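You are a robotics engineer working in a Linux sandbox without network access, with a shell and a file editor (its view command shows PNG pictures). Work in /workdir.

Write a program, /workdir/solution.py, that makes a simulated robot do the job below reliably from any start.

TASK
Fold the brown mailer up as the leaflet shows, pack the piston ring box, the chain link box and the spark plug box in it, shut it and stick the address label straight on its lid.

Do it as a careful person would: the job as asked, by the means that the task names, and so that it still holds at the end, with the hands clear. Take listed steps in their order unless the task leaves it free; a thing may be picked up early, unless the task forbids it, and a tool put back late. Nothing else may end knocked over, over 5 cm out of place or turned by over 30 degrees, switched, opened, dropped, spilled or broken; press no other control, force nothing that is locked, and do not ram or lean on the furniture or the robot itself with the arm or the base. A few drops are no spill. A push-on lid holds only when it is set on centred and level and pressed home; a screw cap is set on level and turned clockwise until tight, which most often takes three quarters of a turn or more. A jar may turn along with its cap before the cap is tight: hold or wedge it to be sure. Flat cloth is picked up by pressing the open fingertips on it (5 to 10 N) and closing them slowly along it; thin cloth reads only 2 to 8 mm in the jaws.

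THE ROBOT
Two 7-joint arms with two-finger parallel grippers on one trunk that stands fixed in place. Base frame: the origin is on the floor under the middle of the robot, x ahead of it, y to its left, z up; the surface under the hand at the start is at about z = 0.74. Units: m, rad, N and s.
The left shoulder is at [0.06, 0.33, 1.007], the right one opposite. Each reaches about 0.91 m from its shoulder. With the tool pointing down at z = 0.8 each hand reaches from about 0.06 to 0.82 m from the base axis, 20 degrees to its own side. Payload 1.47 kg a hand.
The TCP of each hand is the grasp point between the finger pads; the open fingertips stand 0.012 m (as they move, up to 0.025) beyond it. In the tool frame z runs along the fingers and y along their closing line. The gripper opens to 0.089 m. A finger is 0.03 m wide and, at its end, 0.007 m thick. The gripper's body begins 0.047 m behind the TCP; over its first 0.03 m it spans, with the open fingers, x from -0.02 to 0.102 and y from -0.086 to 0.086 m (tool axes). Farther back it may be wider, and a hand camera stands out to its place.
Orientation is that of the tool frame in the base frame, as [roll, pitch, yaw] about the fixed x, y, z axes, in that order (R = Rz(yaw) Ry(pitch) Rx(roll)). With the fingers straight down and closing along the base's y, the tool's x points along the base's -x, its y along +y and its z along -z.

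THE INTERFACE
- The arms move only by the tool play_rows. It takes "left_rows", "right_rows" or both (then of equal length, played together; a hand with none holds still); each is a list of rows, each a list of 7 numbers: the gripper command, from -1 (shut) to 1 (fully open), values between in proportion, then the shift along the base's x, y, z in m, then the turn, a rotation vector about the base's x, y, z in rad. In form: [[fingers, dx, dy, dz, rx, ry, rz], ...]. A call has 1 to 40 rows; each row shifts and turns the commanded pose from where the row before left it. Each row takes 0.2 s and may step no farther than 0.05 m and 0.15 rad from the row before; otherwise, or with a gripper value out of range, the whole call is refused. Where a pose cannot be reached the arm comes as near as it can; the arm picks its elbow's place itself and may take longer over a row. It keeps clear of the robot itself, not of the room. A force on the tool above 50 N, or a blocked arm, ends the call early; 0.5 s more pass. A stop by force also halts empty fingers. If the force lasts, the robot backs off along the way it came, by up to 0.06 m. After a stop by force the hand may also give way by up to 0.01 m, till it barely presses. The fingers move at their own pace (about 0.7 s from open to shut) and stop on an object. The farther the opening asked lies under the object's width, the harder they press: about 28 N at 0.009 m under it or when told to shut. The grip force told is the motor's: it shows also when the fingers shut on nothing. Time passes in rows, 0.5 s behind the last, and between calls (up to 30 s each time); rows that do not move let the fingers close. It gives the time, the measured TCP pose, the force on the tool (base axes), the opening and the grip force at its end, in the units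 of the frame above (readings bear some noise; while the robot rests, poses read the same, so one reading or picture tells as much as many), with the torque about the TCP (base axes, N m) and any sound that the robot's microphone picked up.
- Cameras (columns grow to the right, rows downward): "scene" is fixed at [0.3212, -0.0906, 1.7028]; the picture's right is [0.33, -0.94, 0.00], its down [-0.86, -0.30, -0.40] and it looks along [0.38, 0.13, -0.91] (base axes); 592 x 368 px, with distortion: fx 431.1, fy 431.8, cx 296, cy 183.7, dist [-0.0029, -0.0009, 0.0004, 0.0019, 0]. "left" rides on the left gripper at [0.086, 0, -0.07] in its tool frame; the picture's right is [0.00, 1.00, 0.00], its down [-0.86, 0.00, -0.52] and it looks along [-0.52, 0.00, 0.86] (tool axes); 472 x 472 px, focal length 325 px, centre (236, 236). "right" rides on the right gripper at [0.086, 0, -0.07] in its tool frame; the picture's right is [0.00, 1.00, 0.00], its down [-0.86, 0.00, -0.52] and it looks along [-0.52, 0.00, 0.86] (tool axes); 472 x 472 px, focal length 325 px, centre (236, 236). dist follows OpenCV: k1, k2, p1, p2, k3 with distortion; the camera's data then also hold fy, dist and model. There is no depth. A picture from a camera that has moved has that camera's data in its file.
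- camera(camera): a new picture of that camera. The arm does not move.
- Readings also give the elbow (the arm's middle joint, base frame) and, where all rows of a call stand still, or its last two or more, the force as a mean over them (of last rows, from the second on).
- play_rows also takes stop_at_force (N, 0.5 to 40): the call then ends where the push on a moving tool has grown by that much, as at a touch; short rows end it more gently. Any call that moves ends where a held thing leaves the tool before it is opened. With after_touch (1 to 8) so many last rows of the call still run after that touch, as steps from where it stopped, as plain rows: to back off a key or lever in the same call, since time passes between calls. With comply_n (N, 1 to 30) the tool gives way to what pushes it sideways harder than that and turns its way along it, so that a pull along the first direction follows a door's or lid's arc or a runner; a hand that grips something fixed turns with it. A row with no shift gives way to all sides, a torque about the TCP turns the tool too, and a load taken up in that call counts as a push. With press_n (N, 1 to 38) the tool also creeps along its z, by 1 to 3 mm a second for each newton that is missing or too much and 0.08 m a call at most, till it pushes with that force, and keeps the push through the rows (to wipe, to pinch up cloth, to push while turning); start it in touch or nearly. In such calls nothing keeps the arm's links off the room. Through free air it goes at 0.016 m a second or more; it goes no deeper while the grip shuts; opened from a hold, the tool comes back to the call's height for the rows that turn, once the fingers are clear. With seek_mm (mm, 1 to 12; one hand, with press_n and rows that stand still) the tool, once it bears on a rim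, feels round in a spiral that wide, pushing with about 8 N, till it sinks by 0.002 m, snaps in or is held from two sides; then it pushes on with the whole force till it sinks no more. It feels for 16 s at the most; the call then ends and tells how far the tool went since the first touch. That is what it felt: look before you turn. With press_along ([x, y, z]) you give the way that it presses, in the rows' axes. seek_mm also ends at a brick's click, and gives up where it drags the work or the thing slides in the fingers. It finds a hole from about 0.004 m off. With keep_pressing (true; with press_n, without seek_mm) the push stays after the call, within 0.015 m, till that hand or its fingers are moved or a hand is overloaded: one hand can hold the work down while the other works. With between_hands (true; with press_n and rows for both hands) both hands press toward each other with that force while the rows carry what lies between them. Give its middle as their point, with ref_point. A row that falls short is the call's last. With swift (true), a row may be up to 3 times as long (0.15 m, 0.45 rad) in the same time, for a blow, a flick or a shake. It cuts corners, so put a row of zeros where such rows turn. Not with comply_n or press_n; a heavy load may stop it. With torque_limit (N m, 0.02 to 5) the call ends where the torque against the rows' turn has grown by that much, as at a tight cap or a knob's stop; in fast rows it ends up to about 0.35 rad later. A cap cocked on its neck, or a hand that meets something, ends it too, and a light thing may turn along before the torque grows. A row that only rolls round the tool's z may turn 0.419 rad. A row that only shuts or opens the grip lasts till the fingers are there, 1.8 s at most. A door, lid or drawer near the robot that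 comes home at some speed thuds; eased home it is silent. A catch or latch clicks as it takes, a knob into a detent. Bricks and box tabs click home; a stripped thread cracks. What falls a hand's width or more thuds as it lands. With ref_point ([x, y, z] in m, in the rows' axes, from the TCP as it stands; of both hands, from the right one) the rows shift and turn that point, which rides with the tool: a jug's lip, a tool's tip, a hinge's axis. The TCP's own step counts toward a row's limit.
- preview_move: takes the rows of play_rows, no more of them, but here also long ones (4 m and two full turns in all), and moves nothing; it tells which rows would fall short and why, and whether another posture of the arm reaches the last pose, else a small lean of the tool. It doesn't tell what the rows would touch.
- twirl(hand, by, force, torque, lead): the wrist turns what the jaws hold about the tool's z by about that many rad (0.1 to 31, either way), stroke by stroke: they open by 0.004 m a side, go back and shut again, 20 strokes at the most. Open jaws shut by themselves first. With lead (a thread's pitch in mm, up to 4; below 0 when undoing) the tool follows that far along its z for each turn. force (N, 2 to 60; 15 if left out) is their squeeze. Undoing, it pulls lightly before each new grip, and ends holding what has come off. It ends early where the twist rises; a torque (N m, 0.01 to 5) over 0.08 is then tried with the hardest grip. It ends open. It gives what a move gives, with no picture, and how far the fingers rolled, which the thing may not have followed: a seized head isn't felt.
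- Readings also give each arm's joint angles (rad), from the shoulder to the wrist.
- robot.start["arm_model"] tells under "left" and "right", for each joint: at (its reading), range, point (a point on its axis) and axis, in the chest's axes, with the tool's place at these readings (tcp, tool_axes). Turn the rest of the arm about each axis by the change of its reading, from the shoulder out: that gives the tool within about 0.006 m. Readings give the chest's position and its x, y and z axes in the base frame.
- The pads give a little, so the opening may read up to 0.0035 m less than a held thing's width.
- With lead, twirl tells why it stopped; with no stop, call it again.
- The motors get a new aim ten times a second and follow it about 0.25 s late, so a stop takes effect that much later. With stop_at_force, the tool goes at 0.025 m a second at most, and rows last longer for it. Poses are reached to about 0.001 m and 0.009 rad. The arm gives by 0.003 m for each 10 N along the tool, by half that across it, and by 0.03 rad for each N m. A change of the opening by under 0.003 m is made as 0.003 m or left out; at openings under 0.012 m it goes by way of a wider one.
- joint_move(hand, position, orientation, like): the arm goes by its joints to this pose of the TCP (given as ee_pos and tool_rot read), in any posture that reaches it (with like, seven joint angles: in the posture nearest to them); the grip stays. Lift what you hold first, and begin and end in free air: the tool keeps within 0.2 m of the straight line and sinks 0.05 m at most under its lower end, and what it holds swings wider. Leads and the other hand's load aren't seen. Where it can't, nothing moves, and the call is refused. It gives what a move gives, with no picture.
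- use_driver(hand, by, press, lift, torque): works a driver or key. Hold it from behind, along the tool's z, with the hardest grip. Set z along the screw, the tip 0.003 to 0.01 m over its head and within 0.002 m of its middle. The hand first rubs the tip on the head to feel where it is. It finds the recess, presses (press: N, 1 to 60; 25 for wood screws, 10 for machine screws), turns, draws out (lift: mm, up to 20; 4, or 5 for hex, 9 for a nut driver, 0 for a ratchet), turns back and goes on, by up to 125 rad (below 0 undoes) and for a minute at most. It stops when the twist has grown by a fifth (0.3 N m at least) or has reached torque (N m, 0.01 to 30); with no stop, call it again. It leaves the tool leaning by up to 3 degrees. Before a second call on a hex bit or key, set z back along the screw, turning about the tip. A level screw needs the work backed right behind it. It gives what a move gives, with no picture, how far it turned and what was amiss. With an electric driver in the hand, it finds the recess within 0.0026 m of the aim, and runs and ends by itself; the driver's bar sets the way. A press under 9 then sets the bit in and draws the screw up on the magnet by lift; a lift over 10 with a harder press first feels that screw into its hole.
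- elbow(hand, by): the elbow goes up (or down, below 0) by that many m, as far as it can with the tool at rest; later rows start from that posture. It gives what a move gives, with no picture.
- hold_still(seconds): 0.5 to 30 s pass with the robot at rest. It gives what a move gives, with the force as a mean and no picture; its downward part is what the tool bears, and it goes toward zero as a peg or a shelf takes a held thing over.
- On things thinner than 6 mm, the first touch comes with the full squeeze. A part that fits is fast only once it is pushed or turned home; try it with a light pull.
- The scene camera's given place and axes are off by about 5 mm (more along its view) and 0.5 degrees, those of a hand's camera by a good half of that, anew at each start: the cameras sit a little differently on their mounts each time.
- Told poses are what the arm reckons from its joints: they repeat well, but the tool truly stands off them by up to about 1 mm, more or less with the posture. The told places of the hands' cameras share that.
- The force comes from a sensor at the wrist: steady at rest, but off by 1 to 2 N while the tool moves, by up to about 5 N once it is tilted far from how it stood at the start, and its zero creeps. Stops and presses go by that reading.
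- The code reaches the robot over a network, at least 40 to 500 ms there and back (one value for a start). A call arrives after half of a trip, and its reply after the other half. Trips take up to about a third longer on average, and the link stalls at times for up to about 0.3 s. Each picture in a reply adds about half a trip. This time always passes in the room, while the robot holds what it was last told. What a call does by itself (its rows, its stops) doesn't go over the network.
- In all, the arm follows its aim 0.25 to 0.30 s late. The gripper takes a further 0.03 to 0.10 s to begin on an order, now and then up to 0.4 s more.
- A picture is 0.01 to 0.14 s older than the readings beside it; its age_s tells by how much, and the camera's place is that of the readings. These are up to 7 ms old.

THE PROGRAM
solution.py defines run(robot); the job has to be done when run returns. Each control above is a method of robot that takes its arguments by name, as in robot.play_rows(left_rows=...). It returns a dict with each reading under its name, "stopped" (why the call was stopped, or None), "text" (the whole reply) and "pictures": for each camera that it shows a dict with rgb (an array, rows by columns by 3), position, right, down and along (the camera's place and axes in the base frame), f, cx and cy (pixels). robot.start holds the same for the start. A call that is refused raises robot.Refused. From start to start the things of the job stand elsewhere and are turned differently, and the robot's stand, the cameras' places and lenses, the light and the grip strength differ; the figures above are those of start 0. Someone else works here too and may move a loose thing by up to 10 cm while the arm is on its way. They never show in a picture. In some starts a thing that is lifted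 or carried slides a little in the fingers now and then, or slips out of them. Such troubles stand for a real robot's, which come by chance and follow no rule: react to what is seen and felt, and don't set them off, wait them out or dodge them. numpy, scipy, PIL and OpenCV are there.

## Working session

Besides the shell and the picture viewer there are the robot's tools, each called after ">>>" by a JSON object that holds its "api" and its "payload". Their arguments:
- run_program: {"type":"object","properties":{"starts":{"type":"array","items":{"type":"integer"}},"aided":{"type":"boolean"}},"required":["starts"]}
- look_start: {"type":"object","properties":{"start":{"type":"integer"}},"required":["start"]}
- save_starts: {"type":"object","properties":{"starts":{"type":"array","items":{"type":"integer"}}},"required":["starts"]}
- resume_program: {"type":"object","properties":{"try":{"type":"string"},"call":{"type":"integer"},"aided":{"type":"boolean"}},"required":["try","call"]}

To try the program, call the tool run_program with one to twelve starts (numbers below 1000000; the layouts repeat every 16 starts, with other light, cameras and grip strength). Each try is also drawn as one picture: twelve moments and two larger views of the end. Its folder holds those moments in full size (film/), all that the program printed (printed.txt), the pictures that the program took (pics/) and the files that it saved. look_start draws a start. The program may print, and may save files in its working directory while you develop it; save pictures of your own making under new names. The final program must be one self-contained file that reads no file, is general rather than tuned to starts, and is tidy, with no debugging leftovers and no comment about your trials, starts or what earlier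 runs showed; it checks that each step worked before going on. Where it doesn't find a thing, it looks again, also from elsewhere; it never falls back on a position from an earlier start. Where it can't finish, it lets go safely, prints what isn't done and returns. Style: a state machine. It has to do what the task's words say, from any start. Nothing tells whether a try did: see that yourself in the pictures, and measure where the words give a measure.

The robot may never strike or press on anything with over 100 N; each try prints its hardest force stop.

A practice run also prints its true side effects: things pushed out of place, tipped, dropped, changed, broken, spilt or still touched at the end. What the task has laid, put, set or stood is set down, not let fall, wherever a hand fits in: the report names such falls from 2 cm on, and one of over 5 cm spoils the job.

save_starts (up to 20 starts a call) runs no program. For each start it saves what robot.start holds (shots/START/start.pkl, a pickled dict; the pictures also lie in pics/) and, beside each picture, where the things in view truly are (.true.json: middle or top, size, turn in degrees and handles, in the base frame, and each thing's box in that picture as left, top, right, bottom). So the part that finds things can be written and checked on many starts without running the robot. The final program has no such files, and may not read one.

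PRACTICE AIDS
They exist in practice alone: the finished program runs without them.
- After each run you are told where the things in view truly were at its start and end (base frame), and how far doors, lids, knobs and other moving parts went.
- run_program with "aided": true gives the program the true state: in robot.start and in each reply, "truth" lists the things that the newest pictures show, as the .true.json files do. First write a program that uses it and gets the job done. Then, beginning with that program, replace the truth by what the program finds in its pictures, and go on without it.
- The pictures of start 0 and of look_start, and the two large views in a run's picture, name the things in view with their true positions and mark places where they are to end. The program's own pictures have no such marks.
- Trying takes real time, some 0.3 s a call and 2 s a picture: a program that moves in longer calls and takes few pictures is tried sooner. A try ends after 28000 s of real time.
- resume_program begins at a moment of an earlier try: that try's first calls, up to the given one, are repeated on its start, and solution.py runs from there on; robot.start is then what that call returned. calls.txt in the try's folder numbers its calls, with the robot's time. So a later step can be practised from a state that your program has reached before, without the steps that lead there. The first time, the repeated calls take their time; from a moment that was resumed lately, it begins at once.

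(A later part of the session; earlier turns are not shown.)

```bash
cd /workdir && cat src/d_motion.py src/e_plan.py
```

```text
# Motion

TIP = 24.5
WIDE_OPEN = 88.9
FINGERS_DOWN = np.diag([1.0, -1, -1])
SHOULDER = {side: np.array([side * 330.0, 60]) for side in SIDES}


def tool_axes(pose):
    return turned(-pose[4], pose[3], 0) @ turned(0, 0, pose[5]) @ FINGERS_DOWN


def pose_of(tip, axes, near):
    """The pose with these tool axes; of its bearings the one next to near."""
    wrist = -axes[:, 2]
    flat = max(norm(wrist[:2]), 1e-9)
    lean = np.degrees(np.arctan2(flat, wrist[2])) * wrist[:2] / flat
    camera = turned(-lean[1], lean[0], 0).T @ axes[:, 0]
    return np.r_[tip, lean, near + wrap(np.degrees(np.arctan2(camera[1], camera[0])) - near)]


def mirrored(side, *poses):
    """Poses written for the right hand, as the hand of this side takes them."""
    return [np.array(pose, float) * [side, 1, 1, side, 1, side] + [0, 0, 0, 0, 0, 90 - 90 * side] for pose in poses]


def drawn_back(gap):
    """How far the fingertips stand behind the shut ones at this opening."""
    return np.sqrt(55 ** 2 - 8.2 ** 2) - np.sqrt(55 ** 2 - (max(gap, 1.6) / 2 - 9) ** 2)


def grip_command(gap):
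    return float(np.clip(2 * gap / WIDE_OPEN - 1, -1, 1))


class Arms:
    """Both arms, commanded by poses in a work frame that lies at some place on the table."""

    def __init__(self, robot):
        self.robot, self.reply = robot, robot.start
        self.frame, self.table = np.zeros(3), dict.fromkeys(SIDES, 0.0)
        self.pose, self.commanded, self.gap, self.heard = {}, {}, {}, ''
        for hand in SIDES:
            self.sync(hand)
            self.gap[hand] = min(self.opening(hand), WIDE_OPEN)

    def reading(self, hand, name):
        return np.array(self.reply[f'{NAME[hand]}_{name}'])

    def opening(self, hand):
        return float(self.reading(hand, 'finger_gap')) * 1000

    def force(self, hand):
        return turned(0, 0, -self.frame[2]) @ BASE_TO_WORLD @ self.reading(hand, 'ft_force')

    def tool(self, hand):
        """The measured grasp point and tool axes in the base frame."""
        return self.reading(hand, 'ee_pos'), Rotation.from_euler('xyz', self.reading(hand, 'tool_rot')).as_matrix()

    def measured(self, hand):
        point, axes = self.tool(hand)
        tip = from_base(point + axes[:, 2] * TIP / 1000) - self.table[hand] * UP
        near = self.heading(hand, tip) - hand * np.degrees(self.reading(hand, 'joint angles')[6]) - self.frame[2]
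        if hand in self.pose:
            near = self.pose[hand][5]
        return pose_of(to_local(self.frame, tip), turned(0, 0, -self.frame[2]) @ BASE_TO_WORLD @ axes, near)

    @staticmethod
    def heading(hand, point):
        away = point[:2] - SHOULDER[hand]
        return 90 - np.degrees(np.arctan2(away[0], away[1]))

    def sync(self, hand):
        self.pose[hand], self.commanded[hand] = self.measured(hand), self.tool(hand)

    def work_at(self, place):
        """Moves the work frame; the hands stay where they are."""
        place = np.array(place, float)
        for pose in self.pose.values():
            pose[:3] = to_local(place, to_world(self.frame, pose[:3]))
            pose[3:5] = to_world((0, 0, self.frame[2] - place[2]), pose[3:5])
            pose[5] += self.frame[2] - place[2]
        self.frame = place

    def in_base(self, hand, pose):
        axes = BASE_TO_WORLD.T @ turned(0, 0, self.frame[2]) @ tool_axes(pose)
        tip = BASE_TO_WORLD.T @ (to_world(self.frame, pose[:3]) + (TABLE_HEIGHT + self.table[hand]) * UP)
        return (tip - axes[:, 2] * TIP) / 1000, axes

    def call(self, control, **arguments):
        try:
            self.reply = getattr(self.robot, control)(**arguments)
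        except self.robot.Refused as refusal:
            raise Trouble(f'{control} was refused: {refusal}')
        self.heard += ' '.join(re.findall(r'heard.*', self.reply['text']))
        return self.reply.get('stopped') or ''

    def rows(self, hand, steps):
        """Rows through these (pose, gap) steps, and the command that they end on."""
        (point, axes), rows = self.commanded[hand], []
        for pose, gap in steps:
            goal, goal_axes = self.in_base(hand, pose)
            shift = np.round(goal - point, 4)
            turn = np.round(Rotation.from_matrix(goal_axes @ axes.T).as_rotvec(), 3)
            point, axes = point + shift, Rotation.from_rotvec(turn).as_matrix() @ axes
            rows.append([grip_command(gap), *shift.tolist(), *turn.tolist()])
        return rows, (point, axes)

    def steps(self, paths, step, swing, gaps):
        """Cuts the paths, which have equally many poses, into equally many steps of one row each."""
        steps, last = {hand: [] for hand in paths}, {hand: np.r_[self.pose[hand], self.gap[hand]] for hand in paths}
        for index, poses in enumerate(zip(*paths.values())):
            ways = {hand: np.r_[pose, gaps[index] if gaps else self.gap[hand]] - last[hand]
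                    for hand, pose in zip(paths, poses)}
            count = int(np.ceil(max(max(norm(way[:3]) / step, (norm(way[3:5]) + abs(way[5])) / swing, 0.1)
                                    for way in ways.values())))
            for hand, way in ways.items():
                states = last[hand] + np.outer(np.arange(1, count + 1) / count, way)
                steps[hand] += [(state[:6], state[6]) for state in states]
                last[hand] = states[-1]
        return steps

    def play(self, paths, step=30, swing=7.5, still=0, gap=None, gaps=None, **options):
        """Moves one or both hands through poses, by at most step and swing a row.

        gap is an opening to take at once, gaps the openings to reach at the poses. Tells whether a touch that
        was asked for ended the move.
        """
        if gap is not None:
            self.gap.update(dict.fromkeys(paths, gap))
        steps = {hand: way + way[-1:] * still for hand, way in self.steps(paths, step, swing, gaps).items()}
        restarts = 0
        while any(steps.values()):
            rows = {hand: self.rows(hand, way[:40]) for hand, way in steps.items()}
            stopped = self.call('play_rows', **{f'{NAME[hand]}_rows': rows[hand][0] for hand in rows}, **options)
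            done = 40
            if 'held thing' in stopped and restarts < 4:
                restarts, done = restarts + 1, int(re.search(r'row (\d+)', stopped).group(1)) - 1
                self.take_up_again([hand for hand in SIDES if hand not in steps])
            elif stopped or 'out of reach' in self.reply['text']:
                for hand in steps if 'as was asked' in stopped else SIDES:
                    self.sync(hand)
                require('as was asked' in stopped, f'a move was cut short ({stopped or "out of reach"})')
                return True
            else:
                for hand, way in steps.items():
                    self.commanded[hand], (self.pose[hand], self.gap[hand]) = rows[hand][1], way[:40][-1]
                    self.pose[hand] = self.pose[hand].copy()
            steps = {hand: way[done:] for hand, way in steps.items()}
        return False

    def take_up_again(self, idle):
        """A stop drops the commands of both hands: an idle hand that was pressing gets its own back."""
        for hand in SIDES:
            wanted = self.pose[hand]
            self.sync(hand)
            if hand in idle and norm(wanted[:3] - self.pose[hand][:3]) > 2:
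                way = [((self.pose[hand] + wanted) / 2, self.gap[hand])] + [(wanted, self.gap[hand])] * 2
                rows, self.commanded[hand] = self.rows(hand, way)
                self.call('play_rows', **{f'{NAME[hand]}_rows': rows})
                self.pose[hand] = wanted

    def go(self, hand, *poses, **options):
        return self.play({hand: poses}, **options)

    def by(self, hand, *shift, **options):
        return self.go(hand, self.pose[hand] + np.r_[shift, np.zeros(6 - len(shift))], **options)

    def grip(self, hand, gap):
        """Opens or shuts the jaws and tells the opening that they come to."""
        self.by(hand, gap=gap, still=4)
        return self.opening(hand)

    def wait(self, seconds):
        self.call('hold_still', seconds=seconds)

    def track(self, hand, *poses, step=8, most=25):
        """Goes through poses against a load, and makes up for what the arm gives."""
        lag = self.pose[hand][:3] - self.measured(hand)[:3]
        for pose in poses:
            self.go(hand, np.r_[pose[:3] + lag, pose[3:]], step=step)
            lag += pose[:3] - self.measured(hand)[:3]
            lag *= min(1, most / max(norm(lag), 1e-6))

    def straighten(self, hand):
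        """Brings the arm back to its plain posture if its joints have wound up; for free air only."""
        pose = self.pose[hand]
        heading = self.heading(hand, to_world(self.frame, pose[:3]))
        like = np.radians([hand * (heading - 90), 17, 0, 103, 0, 57, hand * (heading - pose[5] - self.frame[2])])
        if abs(self.reading(hand, 'joint angles') - like)[[0, 2, 4, 6]].max() > 0.5:
            point, axes = self.in_base(hand, pose)
            self.call('joint_move', hand=NAME[hand], position=point.tolist(), like=like.tolist(),
                      orientation=Rotation.from_matrix(axes).as_euler('xyz').tolist())
            self.sync(hand)

    def give(self, hand, point):
        """The arm's compliance (mm/N) with its fingertips at this point."""
        out = np.r_[np.array(point[:2]) - to_local(self.frame, SHOULDER[hand]), 0]
        out /= norm(out)
        axes = np.array([out, np.cross(UP, out), UP])
        return axes.T @ np.array([[0.55, 0, 0.33], [0, 0.65, 0], [0.33, 0, 0.5]]) @ axes

    def spare_reach(self, hand, pose):
        """By how much the arm could reach farther out than this pose; 293 mm lie between fingertips and wrist."""
        wrist = to_world(self.frame, np.array(pose[:3]) - 293 * tool_axes(pose)[:, 2])
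        return 68 + np.sqrt(max(645 ** 2 - (wrist[2] - 267) ** 2, 0)) - norm(wrist[:2] - SHOULDER[hand])

    def pulled_in(self, hand, pose):
        """The pose, moved toward the shoulder as far as it is out of reach."""
        pose = np.array(pose, float)
        out = pose[:2] - to_local(self.frame, SHOULDER[hand])
        pose[:2] += out / norm(out) * min(self.spare_reach(hand, pose) - 5, 0)
        return pose

    def note_table(self, hand, height):
        """The fingertips rest on something this high above the table: corrects the table's height."""
        error = self.measured(hand)[2] - height
        self.table[hand] += error
        self.pose[hand][2] -= error

    def press(self, spots, force, sideways=(0, 0)):
        """Sets shut fingertips on the flat card, at (x, y, lean, lean, bearing) for each hand, and presses."""
        wanted, on = np.r_[sideways, force], {}
        for hand, spot in spots.items():
            axes = tool_axes(np.r_[0, spot])
            on[hand] = np.r_[spot[:2], CARD + 15 * abs(axes[2, 0]) + 4.8 * abs(axes[2, 1]), spot[2:]]
        self.play({hand: [pose + np.r_[20 * UP, 0, 0, 0]] for hand, pose in on.items()}, gap=0)
        self.play({hand: [pose + np.r_[5 * UP, 0, 0, 0]] for hand, pose in on.items()}, step=10, still=1)
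        idle = {hand: self.force(hand) for hand in on}
        self.play({hand: [pose - np.r_[0.7 * self.give(hand, pose) @ wanted, 0, 0, 0]] for hand, pose in on.items()},
                  step=3, still=1)
        for _ in range(8):
            excess = {hand: self.force(hand) - idle[hand] - wanted for hand in on}
            if max(abs(error).max() for error in excess.values()) < 2.5:
                break
            self.play({hand: [self.pose[hand] + np.r_[np.clip(error * [0.7, 0.7, 0.4], -6, 6), 0, 0, 0]]
                       for hand, error in excess.items()}, step=5, still=1)
        require(all(abs(self.measured(hand)[2] - on[hand][2]) < 4 for hand in on), 'a fingertip is not on the card')

    def ease_off(self, hands, height):
        """Takes the load off pressing fingertips where they stand, then lifts them."""
        self.play({hand: [np.r_[self.measured(hand)[:3] + UP, self.pose[hand][3:]]] for hand in hands}, step=4)
        self.play({hand: [self.pose[hand] + np.r_[height * UP, 0, 0, 0]] for hand in hands}, step=20)

    def pry(self, hand, edge, push, bearing, radius, force, angles, inward=None, tilt=0):
        """Lifts a flat panel: the side of the fingertip bears on its edge, and swings up about its crease.

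        push is the way in which it bears, inward the way to the crease, radius the distance to it.
        """
        edge, push, inward = (np.r_[vector, 0.0] for vector in (edge, push, push if inward is None else inward))
        give, correction = self.give(hand, edge), np.zeros(3)

        def load(angle):
            return -force * (push + (push @ inward) * (inward * (cos(angle) - 1) - UP * sin(angle)))

        def pose(angle):
            tip = edge + radius * ((1 - cos(angle)) * inward + sin(angle) * UP) - 15 * push
            tip += correction - give @ load(angle)
            return [*tip[:2], min(tip[2] - 0.5, 1.3 * radius * sin(angle) - 0.3), tilt * angle / angles[-1], 0, bearing]

        def bearing_force(angle):
            felt, swing = self.force(hand) - idle, inward * sin(angle) + UP * cos(angle)
            error = felt - load(angle)
            change = 0.8 * give @ (error - (error @ swing) * swing)
            correction[:] += change * min(1, 4 / max(norm(change), 1e-6))
            return felt @ load(angle) / force

        before = (edge - 23 * push)[:2]
        self.go(hand, [*before, 14, 0, 0, bearing], gap=0)
        self.go(hand, [*before, 4, 0, 0, bearing], step=8, still=1)
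        idle = self.force(hand)
        self.go(hand, [*before, -2.5, 0, 0, bearing], step=2, still=1)
        if (self.force(hand) - idle)[2] > 1.5:
            self.note_table(hand, 0)
        self.go(hand, [*before, -0.3, 0, 0, bearing], [*(edge - 17 * push)[:2], -0.8, 0, 0, bearing], pose(0),
                step=3, still=1)
        for attempt in range(6):
            if bearing_force(0) > 0.8 * force:
                break
            require(attempt < 5, 'the fingertip does not meet the edge')
            correction[2] = 0
            self.go(hand, pose(0), step=3, still=1)
        for start, end in zip(angles, angles[1:]):
            count = int(np.radians(end - start) * radius / 3.5) + 2
            self.go(hand, *[pose(angle) for angle in np.linspace(start, end, count)], step=5)
            if bearing_force(end) < 0.25 * force:
                return start
        return angles[-1]


# Planning

def at_places(places, points):
    """The points of a thing at each of many places."""
    places = np.asarray(places, float)[..., None, :]
    x, y = np.asarray(points, float)[:, :2].T
    c, s = cos(places[..., 2]), sin(places[..., 2])
    return np.stack([places[..., 0] + c * x - s * y, places[..., 1] + s * x + c * y], -1)


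def shortfall(room, wanted):
    return np.maximum(wanted - room, 0).max(-1)


def mailer_rim():
    """Points along the outline of the flat mailer."""
    half = np.array([(0, -116), (112, -114), (137, -99), (137, -56), (223, -48), (223, 48), (137, 56), (133, 195),
                     (75, 220), (75, 265), (55, 278), (0, 278)], float)
    half = np.vstack([np.linspace(a, b, int(norm(b - a) / 30) + 1, endpoint=False) for a, b in zip(half, half[1:])])
    return np.vstack([half, half * [-1, 1]])


RIM = mailer_rim()
HAND_ROOM = np.array([(side * x, y) for side in SIDES for x, y in (
    (265, -50), (265, 0), (265, 60), (250, 110), (215, 145), (170, 145))] + [(-110, 260), (-125, 300)], float)


def working_place(ground):
    """Where the flat mailer lies best for folding: square to the robot, in reach, with room for the hands."""
    places = grid(np.arange(-120, 121, 5), ground.edge + np.arange(50, 240, 5)).reshape(-1, 3)
    far_edge = at_places(places, [(-100, 232)])[:, 0]
    cost = (abs(places[:, 0]) * 0.3 + abs(places[:, 1] - 450) * 0.5
            + 5 * shortfall(ground.room(at_places(places, RIM)), 20)
            + 2 * shortfall(ground.room(at_places(places, HAND_ROOM)), 10)
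            + 5 * np.maximum(norm(far_edge - SHOULDER[LEFT]) - 708, 0)
            + 40 * (abs(places[:, 1] - 118 - ground.edge) < 16))
    return places[np.argmin(cost)]


def slide_route(ground, start, goal):
    """A way from start to goal, straight or by one stop, on which the flat mailer keeps off other things."""
    stops = np.vstack([grid(np.arange(-200, 201, 20), ground.edge + np.arange(50, 260, 20), turn).reshape(-1, 3)
                       for turn in np.linspace(start[2], goal[2], 4)] + [goal])
    part = np.linspace(0.1, 1, 10)[:, None, None]
    places = np.concatenate([start + part * (stops - start), stops + part * (goal - stops)])
    length = norm((stops - start) * [1, 1, 2]) + norm((goal - stops) * [1, 1, 2])
    cost = shortfall(ground.room(at_places(places, RIM)), 14).sum(0) + 0.1 * length
    cost[-1] -= 12
    stop = stops[np.argmin(cost)]
    return [goal] if np.array_equal(stop, goal) else [stop, goal]


def drag_spots(ground, folds, start, end):
    """Two spots on panels that lie flat, where the fingertips can press all the way from start to end."""
    spots = [(side * x, 0) for side in SIDES if ('outer', side) not in folds for x in (122, 190)]
    spots += [(side * 35, 0) for side in SIDES]
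    if not folds:
        spots += [(x, y) for x in (-50, 0, 50) for y in (-85, 85, 170, 245)]
    ways = at_places(np.linspace(start, end, 4), spots).transpose(1, 0, 2)

    def cost(pair):
        left, right = ways[list(pair)]
        return (np.maximum(230 - (right - left)[:, 0], 0).max() + 0.2 * abs(norm(right - left)[0] - 260)
                + 3 * shortfall(ground.room(np.vstack([left, right])), 70)
                + 10 * shortfall(np.r_[left[:, 1], right[:, 1]] - ground.edge, 25)
                + 10 * shortfall(-norm(np.vstack([left - SHOULDER[LEFT], right - SHOULDER[RIGHT]])), -690))

    best = min(((i, j) for i in range(len(spots)) for j in range(len(spots)) if i != j), key=cost)
    return {side: np.array(spots[index], float) for side, index in zip(SIDES, best)}
```

```bash
cd /workdir && cat src/f_job.py
```

```text
# The job

HOME = [175, 10, 250, 0, 0, 0]
ASIDE = [600, 290, 340, 0, 0, 0]
PACKING = {'piston ring box': ((-24, 20), (0, 90)), 'chain link box': ((36, 22), (90,)),
           'spark plug box': ((0, -25), (0,))}
LABEL_ON_LID = (20, 0)
LID_TOP = 64.5
CARRY = 95


def lid_axes(angle):
    """Axes of the lid at this angle: across it, from its crease to the flap, and inward."""
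    return np.array([[1, 0, 0], [0, -sin(angle), cos(angle)], [0, -cos(angle), -sin(angle)]]).T


def on_lid(angle, across, along, inward):
    return np.array([0, 54, 64.7]) + lid_axes(angle) @ [across, along, inward]


def on_flap(lid, flap, along):
    """A point on the tuck flap's outer face."""
    return on_lid(lid, 15, 104.4, 0) + lid_axes(lid + flap) @ [0, along, -CARD / 2]


def flap_grip(lid, flap, drawn=19):
    """The pose of the right hand that holds the tuck flap from its end."""
    axes = lid_axes(lid + flap)
    return pose_of(on_lid(lid, 28, 104.4, 0) + drawn * axes[:, 1], axes[:, [0, 2, 1]] * [1, 1, -1], 0)


def one_finger_at(point, finger, gap, lean):
    """The pose with open jaws along y whose near (-1) or far (1) fingertip is at this point."""
    tip = (point - finger * gap / 2 * np.array([0, cos(lean), -sin(lean)])
           - drawn_back(gap) * np.array([0, sin(lean), cos(lean)]))
    return np.r_[tip, 0, lean, 0]


def wing_push(angle, lean, off=0):
    """The pose in which a corner of the right fingertip holds the right wing of the upright lid at this angle."""
    behind = lid_axes(0) @ [sin(angle), 0, -cos(angle)]
    axes = tool_axes([0, 0, 0, 35, lean, 0])
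    corner = np.clip(behind @ axes[:, :2] / 0.2, -1, 1) * [15, 4.8]
    return np.r_[on_lid(0, 79.5 + 38 * cos(angle), 56, 38 * sin(angle)) + behind * (CARD / 2 + off)
                 + axes[:, :2] @ corner, 35, lean, 0]


class Job:
    """The state machine: each state is a method that does one step, checks it and names the next state."""

    ATTEMPTS = 4

    def __init__(self, robot):
        self.robot, self.arms = robot, Arms(robot)
        self.cameras = {name: Camera() for name in ('scene', 'left', 'right')}
        self.place = self.goal = self.label = self.ground = None
        self.folds, self.fixed, self.boxes, self.packed = {}, set(), {}, set()
        self.side = RIGHT

    # Looking

    def view(self, hand=None):
        name = NAME.get(hand, 'scene')
        table = self.arms.table.get(hand, np.mean(list(self.arms.table.values())))
        return View(self.robot.camera(camera=name)['pictures'][name], self.cameras[name], table)

    def step_aside(self):
        arms, frame = self.arms, self.arms.frame
        arms.work_at((0, 0, 0))
        arms.play({hand: [np.r_[arms.pose[hand][:2], max(arms.pose[hand][2], 280), arms.pose[hand][3:]],
                          *mirrored(hand, ASIDE)] for hand in SIDES}, step=45)
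        arms.work_at(frame)

    def find(self, what, kind, shape, turns, cell, level=0.0):
        """Looks over the whole table for a thing: from above, and failing that with each hand from several spots."""
        self.step_aside()
        place, score = search(self.view(), kind, shape, np.array([0, 560.0]), 500, turns, cell, level)
        for hand in SIDES:
            for spot in ((330, 450), (250, 680), (0, 560)):
                if score < 0.65:
                    self.arms.work_at((0, 0, 0))
                    self.arms.go(hand, self.arms.pulled_in(hand, *mirrored(hand, [*spot, 300, 0, 0, 0])), still=1)
                    place, score = search(self.view(hand), kind, shape, self.arms.pose[hand][:2], 300, turns, cell, level)
                    self.step_aside()
        require(score >= 0.65, f'the {what} is nowhere to be seen')
        return place

    def find_box(self, name):
        colour, size = BOXES[name]
        self.boxes[name] = self.find(name, colour, block(size), np.arange(-90, 90, 10), 3, size[2] / 2)

    def find_label(self):
        self.label = self.find('address label', 'white', block((*LABEL_SIZE, 0), FEEDER_HEIGHT),
                               np.arange(-90, 90, 10), 3, FEEDER_HEIGHT)

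    def see(self, hand, kind, shape, near, reach, beyond, level):
        """The exact place of a small thing under a hand's camera, or None."""
        view = self.view(hand)
        place, score = search(view, kind, shape, near, reach, near[2] + np.arange(-90, 90, 6), 2, level)
        if score < 0.6:
            return None
        place, unsure, met = fit([view], lambda values: placed(shape, values), place, [10, 10, 10], kind, beyond,
                                 (6, 4, 3))
        return place if met > 0.35 and unsure[:2].max() < 1.5 else None

    def home(self, *hands):
        """Lifts the hands to their spots high up beside the mailer, from where their cameras see it whole."""
        arms = self.arms
        arms.work_at((*self.place[:2], np.clip(self.place[2], -20, 20)))
        goals = {hand: arms.pulled_in(hand, *mirrored(hand, HOME)) for hand in hands or SIDES}
        arms.play({hand: [np.r_[arms.pose[hand][:2], max(arms.pose[hand][2], 150), arms.pose[hand][3:]],
                          np.r_[goal[:5], arms.pose[hand][5]], goal] for hand, goal in goals.items()}, step=45, still=1)
        for hand in goals:
            arms.straighten(hand)
        arms.work_at(self.place)

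    def look(self, *hands, loose=None):
        """Finds the mailer's place and angles anew. loose gives ranges for creases that may stand anywhere."""
        free = [name for name in self.folds if name not in self.fixed]
        for attempt in range(3):
            views = [self.view(hand) for hand in hands or SIDES]
            if attempt:
                views.append(self.view())
            folds, shape = self.folds, mailer_shape(self.folds)
            found, _ = search(views[0], 'card', shape, self.place, 140, self.place[2] + np.arange(-33, 34, 3), 4)
            place = max((fit_mailer(views, guess, folds, [])[0] for guess in (self.place, found)),
                        key=lambda place: agreement(views, placed(shape, place)))
            if loose:
                folds = scan_folds(views, place, folds, loose)
            place, folds, sure = fit_mailer(views, place, folds, free)
            if sure:
                moved = max(norm(place[:2] - self.place[:2]), 2 * abs(place[2] - self.place[2]))
                self.place, self.folds = place, folds
                self.arms.work_at(place)
                return moved
            self.arms.play({hand: [self.arms.pose[hand] + [0, -50, 25, 0, 0, 0]] for hand in hands or SIDES}, still=1)
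        raise Trouble('the mailer is not seen as it should be')

    def review(self, **ranges):
        self.home()
        self.look(loose=ranges)

    def hold_down(self, hand, spot, force, sideways=(0, 0)):
        """One hand pins the mailer's floor down; then the other one looks where it has come to lie."""
        for _ in range(3):
            over, = mirrored(hand, [*spot[:2], 130, *spot[2:]])
            self.arms.go(hand, np.r_[self.arms.pose[hand][:5], over[5]], over, step=45, gap=0, still=1)
            if self.look(-hand) > 6:
                self.home()
                continue
            self.arms.press({hand: np.delete(over, 2)}, force, sideways)
            if self.look(-hand) < 6:
                return
            self.arms.ease_off([hand], 120)
            self.home()
        raise Trouble('the mailer does not stay in its place')

    def let_up(self, hand):
        self.arms.ease_off([hand], 110)
        self.home()

    # Getting ready

    def survey(self):
        arms, flat = self.arms, mailer_shape({})
        self.place = self.find('mailer', 'card', flat, np.arange(-180, 180, 5), 6)
        arms.work_at((0, 0, 0))
        views, middle = [self.view()], to_world(self.place, (0, 50))
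        for hand in SIDES:
            arms.go(hand, *mirrored(hand, [hand * self.place[0], self.place[1], 200, 0, 0, 0]), step=45, gap=0)
            arms.by(hand, 0, 0, -170, step=45)
            require(arms.by(hand, 0, 0, -50, step=2.5, stop_at_force=4), 'the table is not felt')
            arms.note_table(hand, CARD)
            arms.by(hand, 0, 0, 240, step=45)
            for bearing, lean, out in ((0, 0, 70), (90, 25, 10), (270, 0, 70)):
                pose, = mirrored(hand, [0, 0, 270, -lean * cos(bearing), -lean * sin(bearing), bearing])
                pose[:2] = middle + out * np.array([cos(pose[5]), sin(pose[5])])
                arms.go(hand, arms.pulled_in(hand, pose), step=45, still=1)
                views.append(self.view(hand))
            self.step_aside()
        places = np.array([search(view, 'card', flat, self.place, 60, self.place[2] + np.arange(-8, 9, 2), 4)[0]
                           for view in views[1:]])
        require(np.ptp(places[:, :2], axis=0).max() < 30, 'the mailer was moved while it was being measured')
        self.place, met = calibrate(views, np.median(places, 0))
        require(met > 0.7, 'the pictures of the mailer do not agree')
        for name in BOXES:
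            self.find_box(name)
        self.find_label()
        things = [solid for name, place in self.boxes.items() for solid in placed(block(BOXES[name][1]), place)]
        self.ground = Ground(views, things + placed(flat, self.place), self.label)
        self.goal = working_place(self.ground)
        return 'clear_table'

    def swept(self):
        """A map of the distance from all that the flat mailer passes over, and that the fingertips work in."""
        stops = [self.place, *slide_route(self.ground, self.place, self.goal)]
        places = np.vstack([np.linspace(start, end, 12) for start, end in zip(stops, stops[1:])])
        work = [prism(rectangle(-255, 255, -25, 25), 0, 1), prism(rectangle(-190, 190, -115, 190), 0, 1),
                prism(rectangle(-120, 0, 0, 250), 0, 1)]
        return self.ground.distances([solid for place in places for solid in placed(mailer_shape({}), place)]
                                     + placed(work, self.goal))

    def clear_table(self):
        swept = self.swept()
        in_the_way = [name for name, place in self.boxes.items()
                      if self.ground.room(placed(block(BOXES[name][1]), place)[0], swept).min() < 12]
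        if not in_the_way:
            return 'square_up'
        self.park(in_the_way[0], swept)
        return 'clear_table'

    def square_up(self):
        """Drags the mailer to its working place with a fingertip of each hand."""
        arms = self.arms
        for stroke in range(10):
            self.review()
            if (abs(self.place - self.goal) < [10, 8, 2.5]).all():
                return 'front_wall'
            way = slide_route(self.ground, self.place, self.goal)[0] - self.place
            way /= np.ceil(max(abs(way[2]) / 45, norm(way[:2]) / 200))
            spots = drag_spots(self.ground, self.folds, self.place, self.place + way)
            bearings = {hand: 90 - 90 * hand - way[2] / 2 for hand in SIDES}
            arms.work_at((0, 0, 0))
            tips = {hand: to_world(self.place, spot) for hand, spot in spots.items()}
            arms.play({hand: [arms.pulled_in(hand, [*tips[hand], 130, 0, 0, bearings[hand]])] for hand in SIDES}, gap=0)
            arms.press({hand: [*tips[hand], 0, 0, bearings[hand]] for hand in SIDES}, 14)
            places = np.linspace(self.place, self.place + way, 7)[1:]
            arms.play({hand: [arms.pose[hand] + np.r_[to_world(place, spots[hand]) - tips[hand], 0, 0, 0,
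                                                      place[2] - self.place[2]] for place in places]
                       for hand in SIDES}, step=5)
            arms.ease_off(SIDES, 30)
            self.place = self.place + 0.9 * way
        raise Trouble('the mailer does not come to lie square')

    # Carrying boxes

    def grips(self, name, place, closings, others):
        """Ways for the left hand to hold a box at this place, as (cost, pose, width), in the world frame."""
        size, ways = BOXES[name][1], []
        for closing in closings:
            width = size[closing % 180 // 90]
            for bearing in place[2] + closing + np.array([-90, 90]):
                heading = self.arms.heading(LEFT, place)
                bearing = heading + wrap(bearing - heading)
                inward = -np.sign(cos(bearing - heading)) * np.array([cos(bearing), sin(bearing)])
                for lean in (0, 8, 16, 24):
                    pose = np.r_[place[:2], 40, lean * inward, bearing]
                    if self.arms.spare_reach(LEFT, pose) > 0:
                        break
                else:
                    continue
                pose[2] = size[2] - 8 + 8 * sin(lean)
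                pose[:3] += drawn_back(width) * tool_axes(pose)[:, 2]
                spread = min(width + 20, WIDE_OPEN) / 2
                fingers = to_world((*place[:2], bearing), [(x, side * (spread + y)) for side in SIDES
                                                           for x in (-15, 0, 15) for y in (0, 10)])
                body = to_world((*place[:2], bearing), [(0, -80), (0, 80), (-50, 0), (70, 0), (105, 0)])
                cost = (5 * shortfall(np.minimum(self.ground.room(fingers), self.ground.room(fingers, others)), 6)
                        + 0.5 * shortfall(np.minimum(self.ground.room(body), self.ground.room(body, self.tall())), 20)
                        + 3 * max(abs(bearing - heading) - 160, 0) + lean + 0.1 * width)
                ways.append((cost, pose, width))
        return sorted(ways, key=lambda way: way[0])

    def tall(self):
        """A map of the distance from the mailer once it stands up."""
        standing = [prism(rectangle(-135, 135, -56, 135), 0, 1)]
        return self.ground.distances(placed(standing, self.place if self.folds else (0, 2000, 0)))

    def others(self, name):
        """A map of the distance from the other boxes."""
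        return self.ground.distances([solid for other, place in self.boxes.items() if other != name
                                      for solid in placed(block(BOXES[other][1]), place)])

    def pick(self, name, closings):
        """Takes a box with the left hand, and gives the grip as it stands to the box: its pose, and the width."""
        arms, (colour, size) = self.arms, BOXES[name]
        for _ in range(5):
            arms.work_at((0, 0, 0))
            ways = self.grips(name, self.boxes[name], closings, self.others(name))
            require(ways, f'the {name} is out of reach')
            _, pose, width = ways[0]
            over = arms.pulled_in(LEFT, np.r_[pose[:2], CARRY, pose[3:]])
            high = 250 if norm(arms.pose[LEFT][:2] - over[:2]) > 60 else CARRY
            arms.go(LEFT, arms.pulled_in(LEFT, np.r_[arms.pose[LEFT][:2], high, arms.pose[LEFT][3:]]),
                    arms.pulled_in(LEFT, np.r_[over[:2], high, over[3:]]), over, step=45, still=1,
                    gap=min(width + 20, WIDE_OPEN))
            place = self.see(LEFT, colour, block(size), self.boxes[name], 130, ['table', 'card'], size[2] / 2)
            if place is None:
                self.find_box(name)
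                continue
            place[2] = self.boxes[name][2] + wrap(place[2] - self.boxes[name][2], 90 if size[0] == size[1] else 180)
            moved, self.boxes[name] = norm(place[:2] - self.boxes[name][:2]), place
            _, pose, width = min(self.grips(name, place, closings, self.others(name)) or [(0, pose, width)],
                                 key=lambda way: way[0] + abs(way[1][5] - over[5]))
            if moved > 25:
                continue
            arms.go(LEFT, np.r_[pose[:2], 40, pose[3:]], gap=min(width + 20, WIDE_OPEN), still=1)
            blocked = arms.go(LEFT, pose, step=5, stop_at_force=8)
            if not blocked and abs(arms.grip(LEFT, width - 7) - width) < 4:
                arms.go(LEFT, np.r_[pose[:2], 40, pose[3:]], step=12, still=1)
                if abs(arms.opening(LEFT) - width) < 4:
                    return np.r_[to_local(place, pose[:3]), to_world((0, 0, -place[2]), pose[3:5]),
                                 pose[5] - place[2]], width
            arms.grip(LEFT, min(width + 20, WIDE_OPEN))
            arms.go(LEFT, over, step=20)
        raise Trouble(f'the {name} cannot be picked up')

    def set_down(self, pose, width):
        """Lowers the held box from above the pose till it stands, and lets go."""
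        arms = self.arms
        arms.go(LEFT, pose + np.r_[14 * UP, 0, 0, 0], step=20, still=1)
        require(abs(arms.opening(LEFT) - width) < 4, 'a box has slipped out of the jaws')
        arms.go(LEFT, pose - np.r_[2 * UP, 0, 0, 0], step=2, stop_at_force=3)
        arms.grip(LEFT, width + 7)
        arms.by(LEFT, 0, 0, 30, step=12)

    def park(self, name, swept):
        """Moves a box to a spot that is out of the way and from where it can be packed."""
        arms, ground, others = self.arms, self.ground, self.others(name)
        grip, width = self.pick(name, (0, 90))
        corners, turn = block(BOXES[name][1])[0], wrap(-90 - grip[5] + 90, 90) - 90
        places = np.vstack([grid(np.arange(-450, -100, 10), np.arange(ground.edge + 50, 780, 10), turn + 90 * quarter)
                            .reshape(-1, 3) for quarter in range(4)])
        spots = at_places(places, corners)
        cost = (5 * shortfall(ground.room(spots, swept), 20) + 2 * shortfall(ground.room(spots), 35)
                + 3 * shortfall(ground.room(spots, others), 38) + 0.05 * norm(places[:, :2] - self.boxes[name][:2])
                + 3 * np.maximum(norm(places[:, :2] - SHOULDER[LEFT]) - 695, 0)
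                + 3 * np.maximum(abs(places[:, 2] + grip[5] - 90) - 150, 0))
        best = np.argsort(cost)[:60]
        place = places[min(best, key=lambda index: cost[index] + min(
            [way[0] for way in self.grips(name, places[index], PACKING[name][1], others)] + [500]))]
        pose = np.r_[to_world(place, grip[:3]), to_world((0, 0, place[2]), grip[3:5]), grip[5] + place[2]]
        arms.go(LEFT, arms.pulled_in(LEFT, np.r_[arms.pose[LEFT][:2], 45, arms.pose[LEFT][3:]]),
                arms.pulled_in(LEFT, np.r_[pose[:2], 45, pose[3:]]), step=25)
        self.boxes[name] = place
        self.set_down(pose, width)
        arms.go(LEFT, arms.pulled_in(LEFT, np.r_[pose[:2], CARRY, pose[3:]]))
```

```bash
cd /workdir && cat src/g_fold.py src/z_dev.py
```

```text
    # Folding

    def front_wall(self):
        arms = self.arms

        def at(y, z):
            return [40, y - 15, z, 0, 0, 270]

        self.hold_down(LEFT, (-20, 36, 25, 10, 0), 32, (0, 5))
        arms.go(RIGHT, [175, -100, 200, 0, 0, 270], at(-124, 90), step=45)
        if self.folds.get('front', 0) < 18:
            arms.pry(RIGHT, (40, -116), (0, 1), 270, 62, 13, (0, 10, 22, 40, 60))
            arms.go(RIGHT, at(-124, arms.pose[RIGHT][2]), step=15)
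        arms.go(RIGHT, at(-124, 1), step=12)
        arms.go(RIGHT, at(-106, 1), at(-101, 12), at(-91, 24), at(-58, 30), at(-25, 38), at(-18, 30), at(-15, 21),
                step=7)
        arms.wait(10)
        arms.go(RIGHT, at(-30, 38), at(-75, 40), at(-75, 90), [120, -75, 120, 0, 0, 270], step=20)
        self.folds.update({'front': 87, ('front ear', LEFT): -10, ('front ear', RIGHT): -10})
        self.let_up(LEFT)
        self.look(loose={'front': (0, 110)})
        require(self.folds['front'] > 78, 'the front wall does not stand')
        return 'back_wall'

    def back_wall(self):
        arms = self.arms

        def left(*poses):
            return mirrored(LEFT, *poses)

        def face(radius, angle, lean=35):
            return [30, 54 + radius * cos(angle) + 1.5 * sin(angle) + 4.8 * cos(lean),
                    1.5 + radius * sin(angle) - 1.5 * cos(angle) - 4.8 * sin(lean), 0, lean, 0]

        self.hold_down(RIGHT, (0, -20, 0, -18, 270), 24)
        arms.go(LEFT, *left([150, 150, 150, 0, 0, 70], [103, 232, 60, 0, 0, 70]))
        lifted = arms.pry(LEFT, (-93, 210), (0.345, -0.939), 110, 157, 5.7, (0, 5, 12, 20, 30, 42), (0, -1), -10)
        require(lifted == 42, 'the lid has slipped off the fingertip')
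        arms.go(LEFT, *left([97, 188, 90, 12, 0, 70]), step=5)
        arms.go(LEFT, *left([95, 160, 110, 16, 0, 60], [95, 122, 124, 18, 0, 40], [92, 80, 124, 14, 8, 15],
                            [80, 50, 115, 8, 15, 0], [50, 52, 85, 0, 28, 0], face(52, 97)), step=10)
        arms.track(LEFT, *left(*[face(52, angle) for angle in (107, 117, 127, 137, 145, 150, 150)]))
        arms.wait(10)
        arms.go(LEFT, *left(face(52, 135), face(52, 110), face(50, 90, 40), face(50, 70, 45)), step=6)
        arms.go(LEFT, *left([150, 130, 90, 20, 40, 0], [200, 100, 130, 10, 10, 0]), step=15)
        self.folds.update({'back': 86, 'lid': -25, 'tuck': 0, ('back ear', LEFT): -14, ('back ear', RIGHT): -14,
                           ('wing', LEFT): 0, ('wing', RIGHT): 0})
        self.let_up(RIGHT)
        self.look(loose={'back': (0, 110), 'lid': (-60, 40)})
        require(self.folds['back'] > 75, 'the back wall does not stand')
        return 'ears'

    def hold_for_side(self):
        self.hold_down(-self.side, (35, -3, 8, 0, 0), 28)

    def ears(self):
        arms, side = self.arms, self.side

        def go(*poses, step):
            arms.go(side, *mirrored(side, *poses), step=step)

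        self.hold_for_side()
        go([230, 10, 200, 0, 0, 180], [210, 96, 100, 40, 0, 180], step=40)
        go([175, 96, 55, 45, 0, 180], [134, 96, 24, 48, 0, 180], step=20)
        go([128, 60, 22, 45, 0, 180], [130, 38, 19, 35, 0, 200], [124, 22, 16, 27, 0, 225], [102, 20, 13, 22, 0, 250],
           step=8)
        go([84, 20, 12, 20, -4, 262], [66, 20, 12, 15, -8, 262], [61, 23, 12, 15, -8, 262], step=6)
        arms.wait(8)
        go([68, 14, 12, 15, -8, 262], [84, 6, 12, 18, -4, 262], [110, 0, 14, 18, 0, 262], [135, -10, 18, 15, 0, 262],
           step=10)
        go([170, -30, 25, 12, 0, 262], [170, -98, 25, 12, 0, 262], [126, -98, 13, 12, 0, 262], step=20)
        go([126, -60, 13, 12, 0, 262], [124, -35, 13, 14, 0, 262], [118, -22, 13, 16, 0, 262], [100, -20, 13, 18, 0, 262],
           step=8)
        go([84, -20, 12, 16, 4, 262], [66, -20, 12, 14, 8, 262], [61, -23, 12, 12, 8, 262], step=6)
        arms.wait(8)
        go([68, -16, 12, 12, 6, 262], [84, -14, 12, 14, 2, 262], [110, -14, 14, 15, 0, 262], [135, -10, 20, 15, 0, 262],
           step=10)
        self.folds.update({('front ear', side): 90, ('back ear', side): 90})
        self.home(side)
        self.look(side, loose={(name, side): (-20, 120) for name in ('front ear', 'back ear')})
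        require(min(self.folds[name, side] for name in ('front ear', 'back ear')) > 65, 'an ear stands out')
        return 'side_wall'

    def side_wall(self):
        """Creases the inner wall, then lifts the outer one."""
        arms, side = self.arms, self.side

        def push(*spots, step):
            arms.go(side, *mirrored(side, *[[x + 15, 0, z, lean, 0, 180] for x, z, lean in spots]), step=step)

        arms.go(side, *mirrored(side, [220, 0, 200, 0, 0, 180], [245, 0, 60, 0, 0, 180]), step=45)
        arms.pry(side, (side * 221, 0), (-side, 0), 90 + 90 * side, 63, 7, (0, 15, 35, 55))
        push((229, arms.pose[side][2], 0), (229, 1, 0), step=15)
        push((211, 1, 0), (206, 12, 0), (196, 24, 0), (175, 35, 0), (150, 40, 5), (125, 40, 10), (108, 36, 12),
             (100, 24, 10), (100, 14, 6), step=8)
        arms.wait(6)
        push((108, 36, 12), (150, 42, 10), (195, 42, 0), step=15)
        arms.pry(side, (side * 160, 0), (-side, 0), 90 + 90 * side, 68, 7, (0, 15, 30, 42))
        push((146, 36, 0), (125, 42, 5), (105, 42, 10), (90, 40, 15), step=8)
        arms.wait(4)
        push((125, 45, 10), (170, 45, 0), (170, 110, 0), step=15)
        self.folds.update({('outer', side): 60, ('rim', side): 5, ('inner', side): 85})
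        self.home(side)
        self.look(side, loose={('outer', side): (0, 95), ('inner', side): (0, 150)})
        require(self.folds['outer', side] > 30, 'the side wall does not stand')
        return 'lock_side'

    def lock_side(self):
        """Rolls the inner wall over the ears between the open jaws, and presses its tabs into the slots."""
        arms, side = self.arms, self.side

        def go(*poses, **options):
            arms.go(side, *mirrored(side, *poses), **options)

        def inner_finger_at(x, z, gap, lean):
            return [x + gap / 2 * cos(lean) - drawn_back(gap) * sin(lean), 0,
                    z - gap / 2 * sin(lean) - drawn_back(gap) * cos(lean), lean, 0, 270]

        roll = [(135, 112, 62, 25), (110, 92, 62, 25), (76, 78, 60, 25), (58, 70, 48, 25), (56, 58, 42, 18),
                (59, 44, 36, 10), (62, 30, 32, 2), (63, 20, 30, 0)]
        go([200, 0, 200, 0, 0, 270], step=45)
        go(inner_finger_at(*roll[0]), gaps=[62])
        go(*[inner_finger_at(*spot) for spot in roll[1:]], gaps=[spot[2] for spot in roll[1:]], step=7)
        go([86, 0, 20, 0, 0, 270], gaps=[13], step=2)
        go([87.5, 0, 20, 0, 0, 270], gap=0, still=5)
        go([87.5, 0, 20, 0, 0, 270], gap=13, still=1)
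        go([88, 7, 24, 0, -15, 270], [88, 12, 23, 0, -28, 270], [93, 12, 22, 0, -28, 270], step=6, swing=5.5, still=1)
        arms.heard, idle = '', arms.force(side)
        for z in (15, 11, 8, 5, 2, 0):
            go([93, 12, z, 0, -28, 270], step=3, still=2)
            if arms.heard.count('click') >= 2 or (arms.force(side) - idle)[2] > 30:
                break
        go([89, 12, 24, 0, -28, 270], step=5)
        go([88, 12, 30, 0, -28, 270], gap=24, step=5, still=2)
        go([88, 0, 90, 0, -10, 270], step=20)
        self.folds.update({('outer', side): 90, ('rim', side): 88, ('inner', side): 92, ('front ear', side): 90,
                           ('back ear', side): 90})
        clicked = arms.heard.count('click') >= 2
        self.let_up(-side)
        require(clicked, 'the tabs have not clicked into the slots')
        self.fixed |= {(name, side) for name in ('outer', 'rim', 'inner', 'front ear', 'back ear')}
        self.folds.update(front=88, back=88)
        self.look()
        if side == RIGHT:
            self.side = LEFT
            return 'ears'
        self.fixed |= {'front', 'back'}
        return None


import pickle, base64, sys, zlib, traceback, time
np.set_printoptions(precision=1,suppress=True,linewidth=200)
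TR=open('trace.txt','w'); T={}; NC=[0]
def tplace(t): return np.r_[from_base(t['centre'])[:2],wrap(t['yaw']+90)]
SH={'front wall':'front','back wall':'back','lid':'lid','tuck flap':'tuck'}
for s_,n_ in NAME.items():
    for a_,b_ in(('front ear','front ear'),('back ear','back ear'),('lid wing','wing'),('outer wall','outer'),('wall top','rim'),('inner wall','inner')): SH[n_+' '+a_]=(b_,s_)
def sh(k): return k[:2].upper() if isinstance(k,str) else 'LR'[k[1]>0]+k[0][:2]
def tfolds(): return {SH[k[13:]]:t['now'] for k,t in T.items() if k[13:] in SH and 'now' in t}
def f0(v): return ' '.join(f'{x:.0f}' for x in v)
def f1(v): return ' '.join(f'{x:.1f}' for x in v)
def tr(*a): print(*a,file=TR,flush=True)
class Spy:
    def __init__(s,robot): s.r=robot; s.start=robot.start; s.Refused=robot.Refused; s.note(robot.start)
    def note(s,r):
        for t in r.get('truth') or []: T[t['name']]=t
    def __getattr__(s,k):
        def f(**kw):
            NC[0]+=1; r=getattr(s.r,k)(**kw); s.note(r); return r
        return f
def where():
    fs=[f for f in traceback.extract_stack()[:-2] if f.name not in('call','play','go','by','run','<module>','_run_code','run_path','_run_module_as_main','_run_module_code','look2','push','<listcomp>')]
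    return '/'.join(f'{f.name[:9]}:{f.lineno}' for f in fs[-2:])
_call=Arms.call
def call2(s,c,**kw):
    st=_call(s,c,**kw); H=lambda h:f"{'LR'[h>0]}[{f0(s.measured(h)[:3])}|{f0(s.force(h))}|g{s.opening(h):.0f}]"
    m=tplace(T['brown mailer']) if 'brown mailer' in T else s.frame; d=np.r_[to_local(s.frame,m[:2]),m[2]-s.frame[2],T.get('brown mailer',{}).get('tilt',0)]
    tr(NC[0],f"t{s.reply['t']:.0f}",where(),H(LEFT),H(RIGHT),'M',f0(d),*[f'{sh(k)}={a:.0f}' for k,a in sorted(tfolds().items(),key=lambda e:sh(e[0])) if abs(a)>1.5 and k not in JOB.fixed],st[:60],*re.findall(r'heard.*|[^\n]*out of reach[^\n]*',s.reply['text']),c if c=='joint_move' else '')
    return st
Arms.call=call2
_look=Job.look
def look2(s,*h,**kw):
    t0=time.process_time()
    try: return _look(s,*h,**kw)
    finally:
        tf=tfolds(); tr('  LOOK',h,'err',f1(s.place-tplace(T['brown mailer'])) if T else '',*[f"{sh(k)}={a:.0f}/{tf.get(k,np.nan):.0f}" for k,a in s.folds.items() if k not in s.fixed],f'cpu{time.process_time()-t0:.1f}')
Job.look=look2
KEYS=('cameras','place','goal','label','ground','folds','fixed','boxes','packed','side')
def dump(j,state):
    d={k:getattr(j,k) for k in KEYS}; d['cameras']={k:vars(c) for k,c in j.cameras.items()}; d['ground']=j.ground and {'edge':j.ground.edge,'distance':np.round(j.ground.distance).astype(np.int16)}
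    d['arms']={k:v for k,v in vars(j.arms).items() if k not in('robot','reply')}; d['state']=state; d['n']=NC[0]; d['t']=j.arms.reply['t']; d['p']=j.arms.reply['left_ee_pos']+j.arms.reply['right_ee_pos']; d['T']=T
    open(f'ck_{NC[0]:04d}_{state}.b64','wb').write(base64.b64encode(zlib.compress(pickle.dumps(d))))
def restore(j,st):
    ds=[pickle.loads(zlib.decompress(base64.b64decode(b))) for b in CK]; d=min(ds,key=lambda d:abs(d['t']-st['t'])+1000*abs(np.array(d['p'])-np.r_[st['left_ee_pos'],st['right_ee_pos']]).sum())
    for k in KEYS: setattr(j,k,d[k])
    for k,v in d['cameras'].items(): j.cameras[k]=Camera(); vars(j.cameras[k]).update(v)
    j.ground=Ground.__new__(Ground); vars(j.ground).update(d['ground']); vars(j.arms).update(d['arms']); NC[0]=d['n']; T.update({**d['T'],**T}); return d['state']
def run(robot):
    global JOB
    robot=Spy(robot); JOB=j=Job(robot); state=restore(j,robot.start) if robot.start['t']>1 else 'survey'; log=[]
    try:
        while state and state not in STOP:
            tr('STATE',state,NC[0]); state=getattr(j,state)(); dump(j,state); log.append(f'{state}@{NC[0]}')
            if state=='clear_table': tr('goal',j.goal,'edge',j.ground.edge,j.arms.table,j.boxes)
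    except Trouble as e: log.append(f'TROUBLE {e}'); tr('TROUBLE',e); j.view()
    print(*log[-3:])
```

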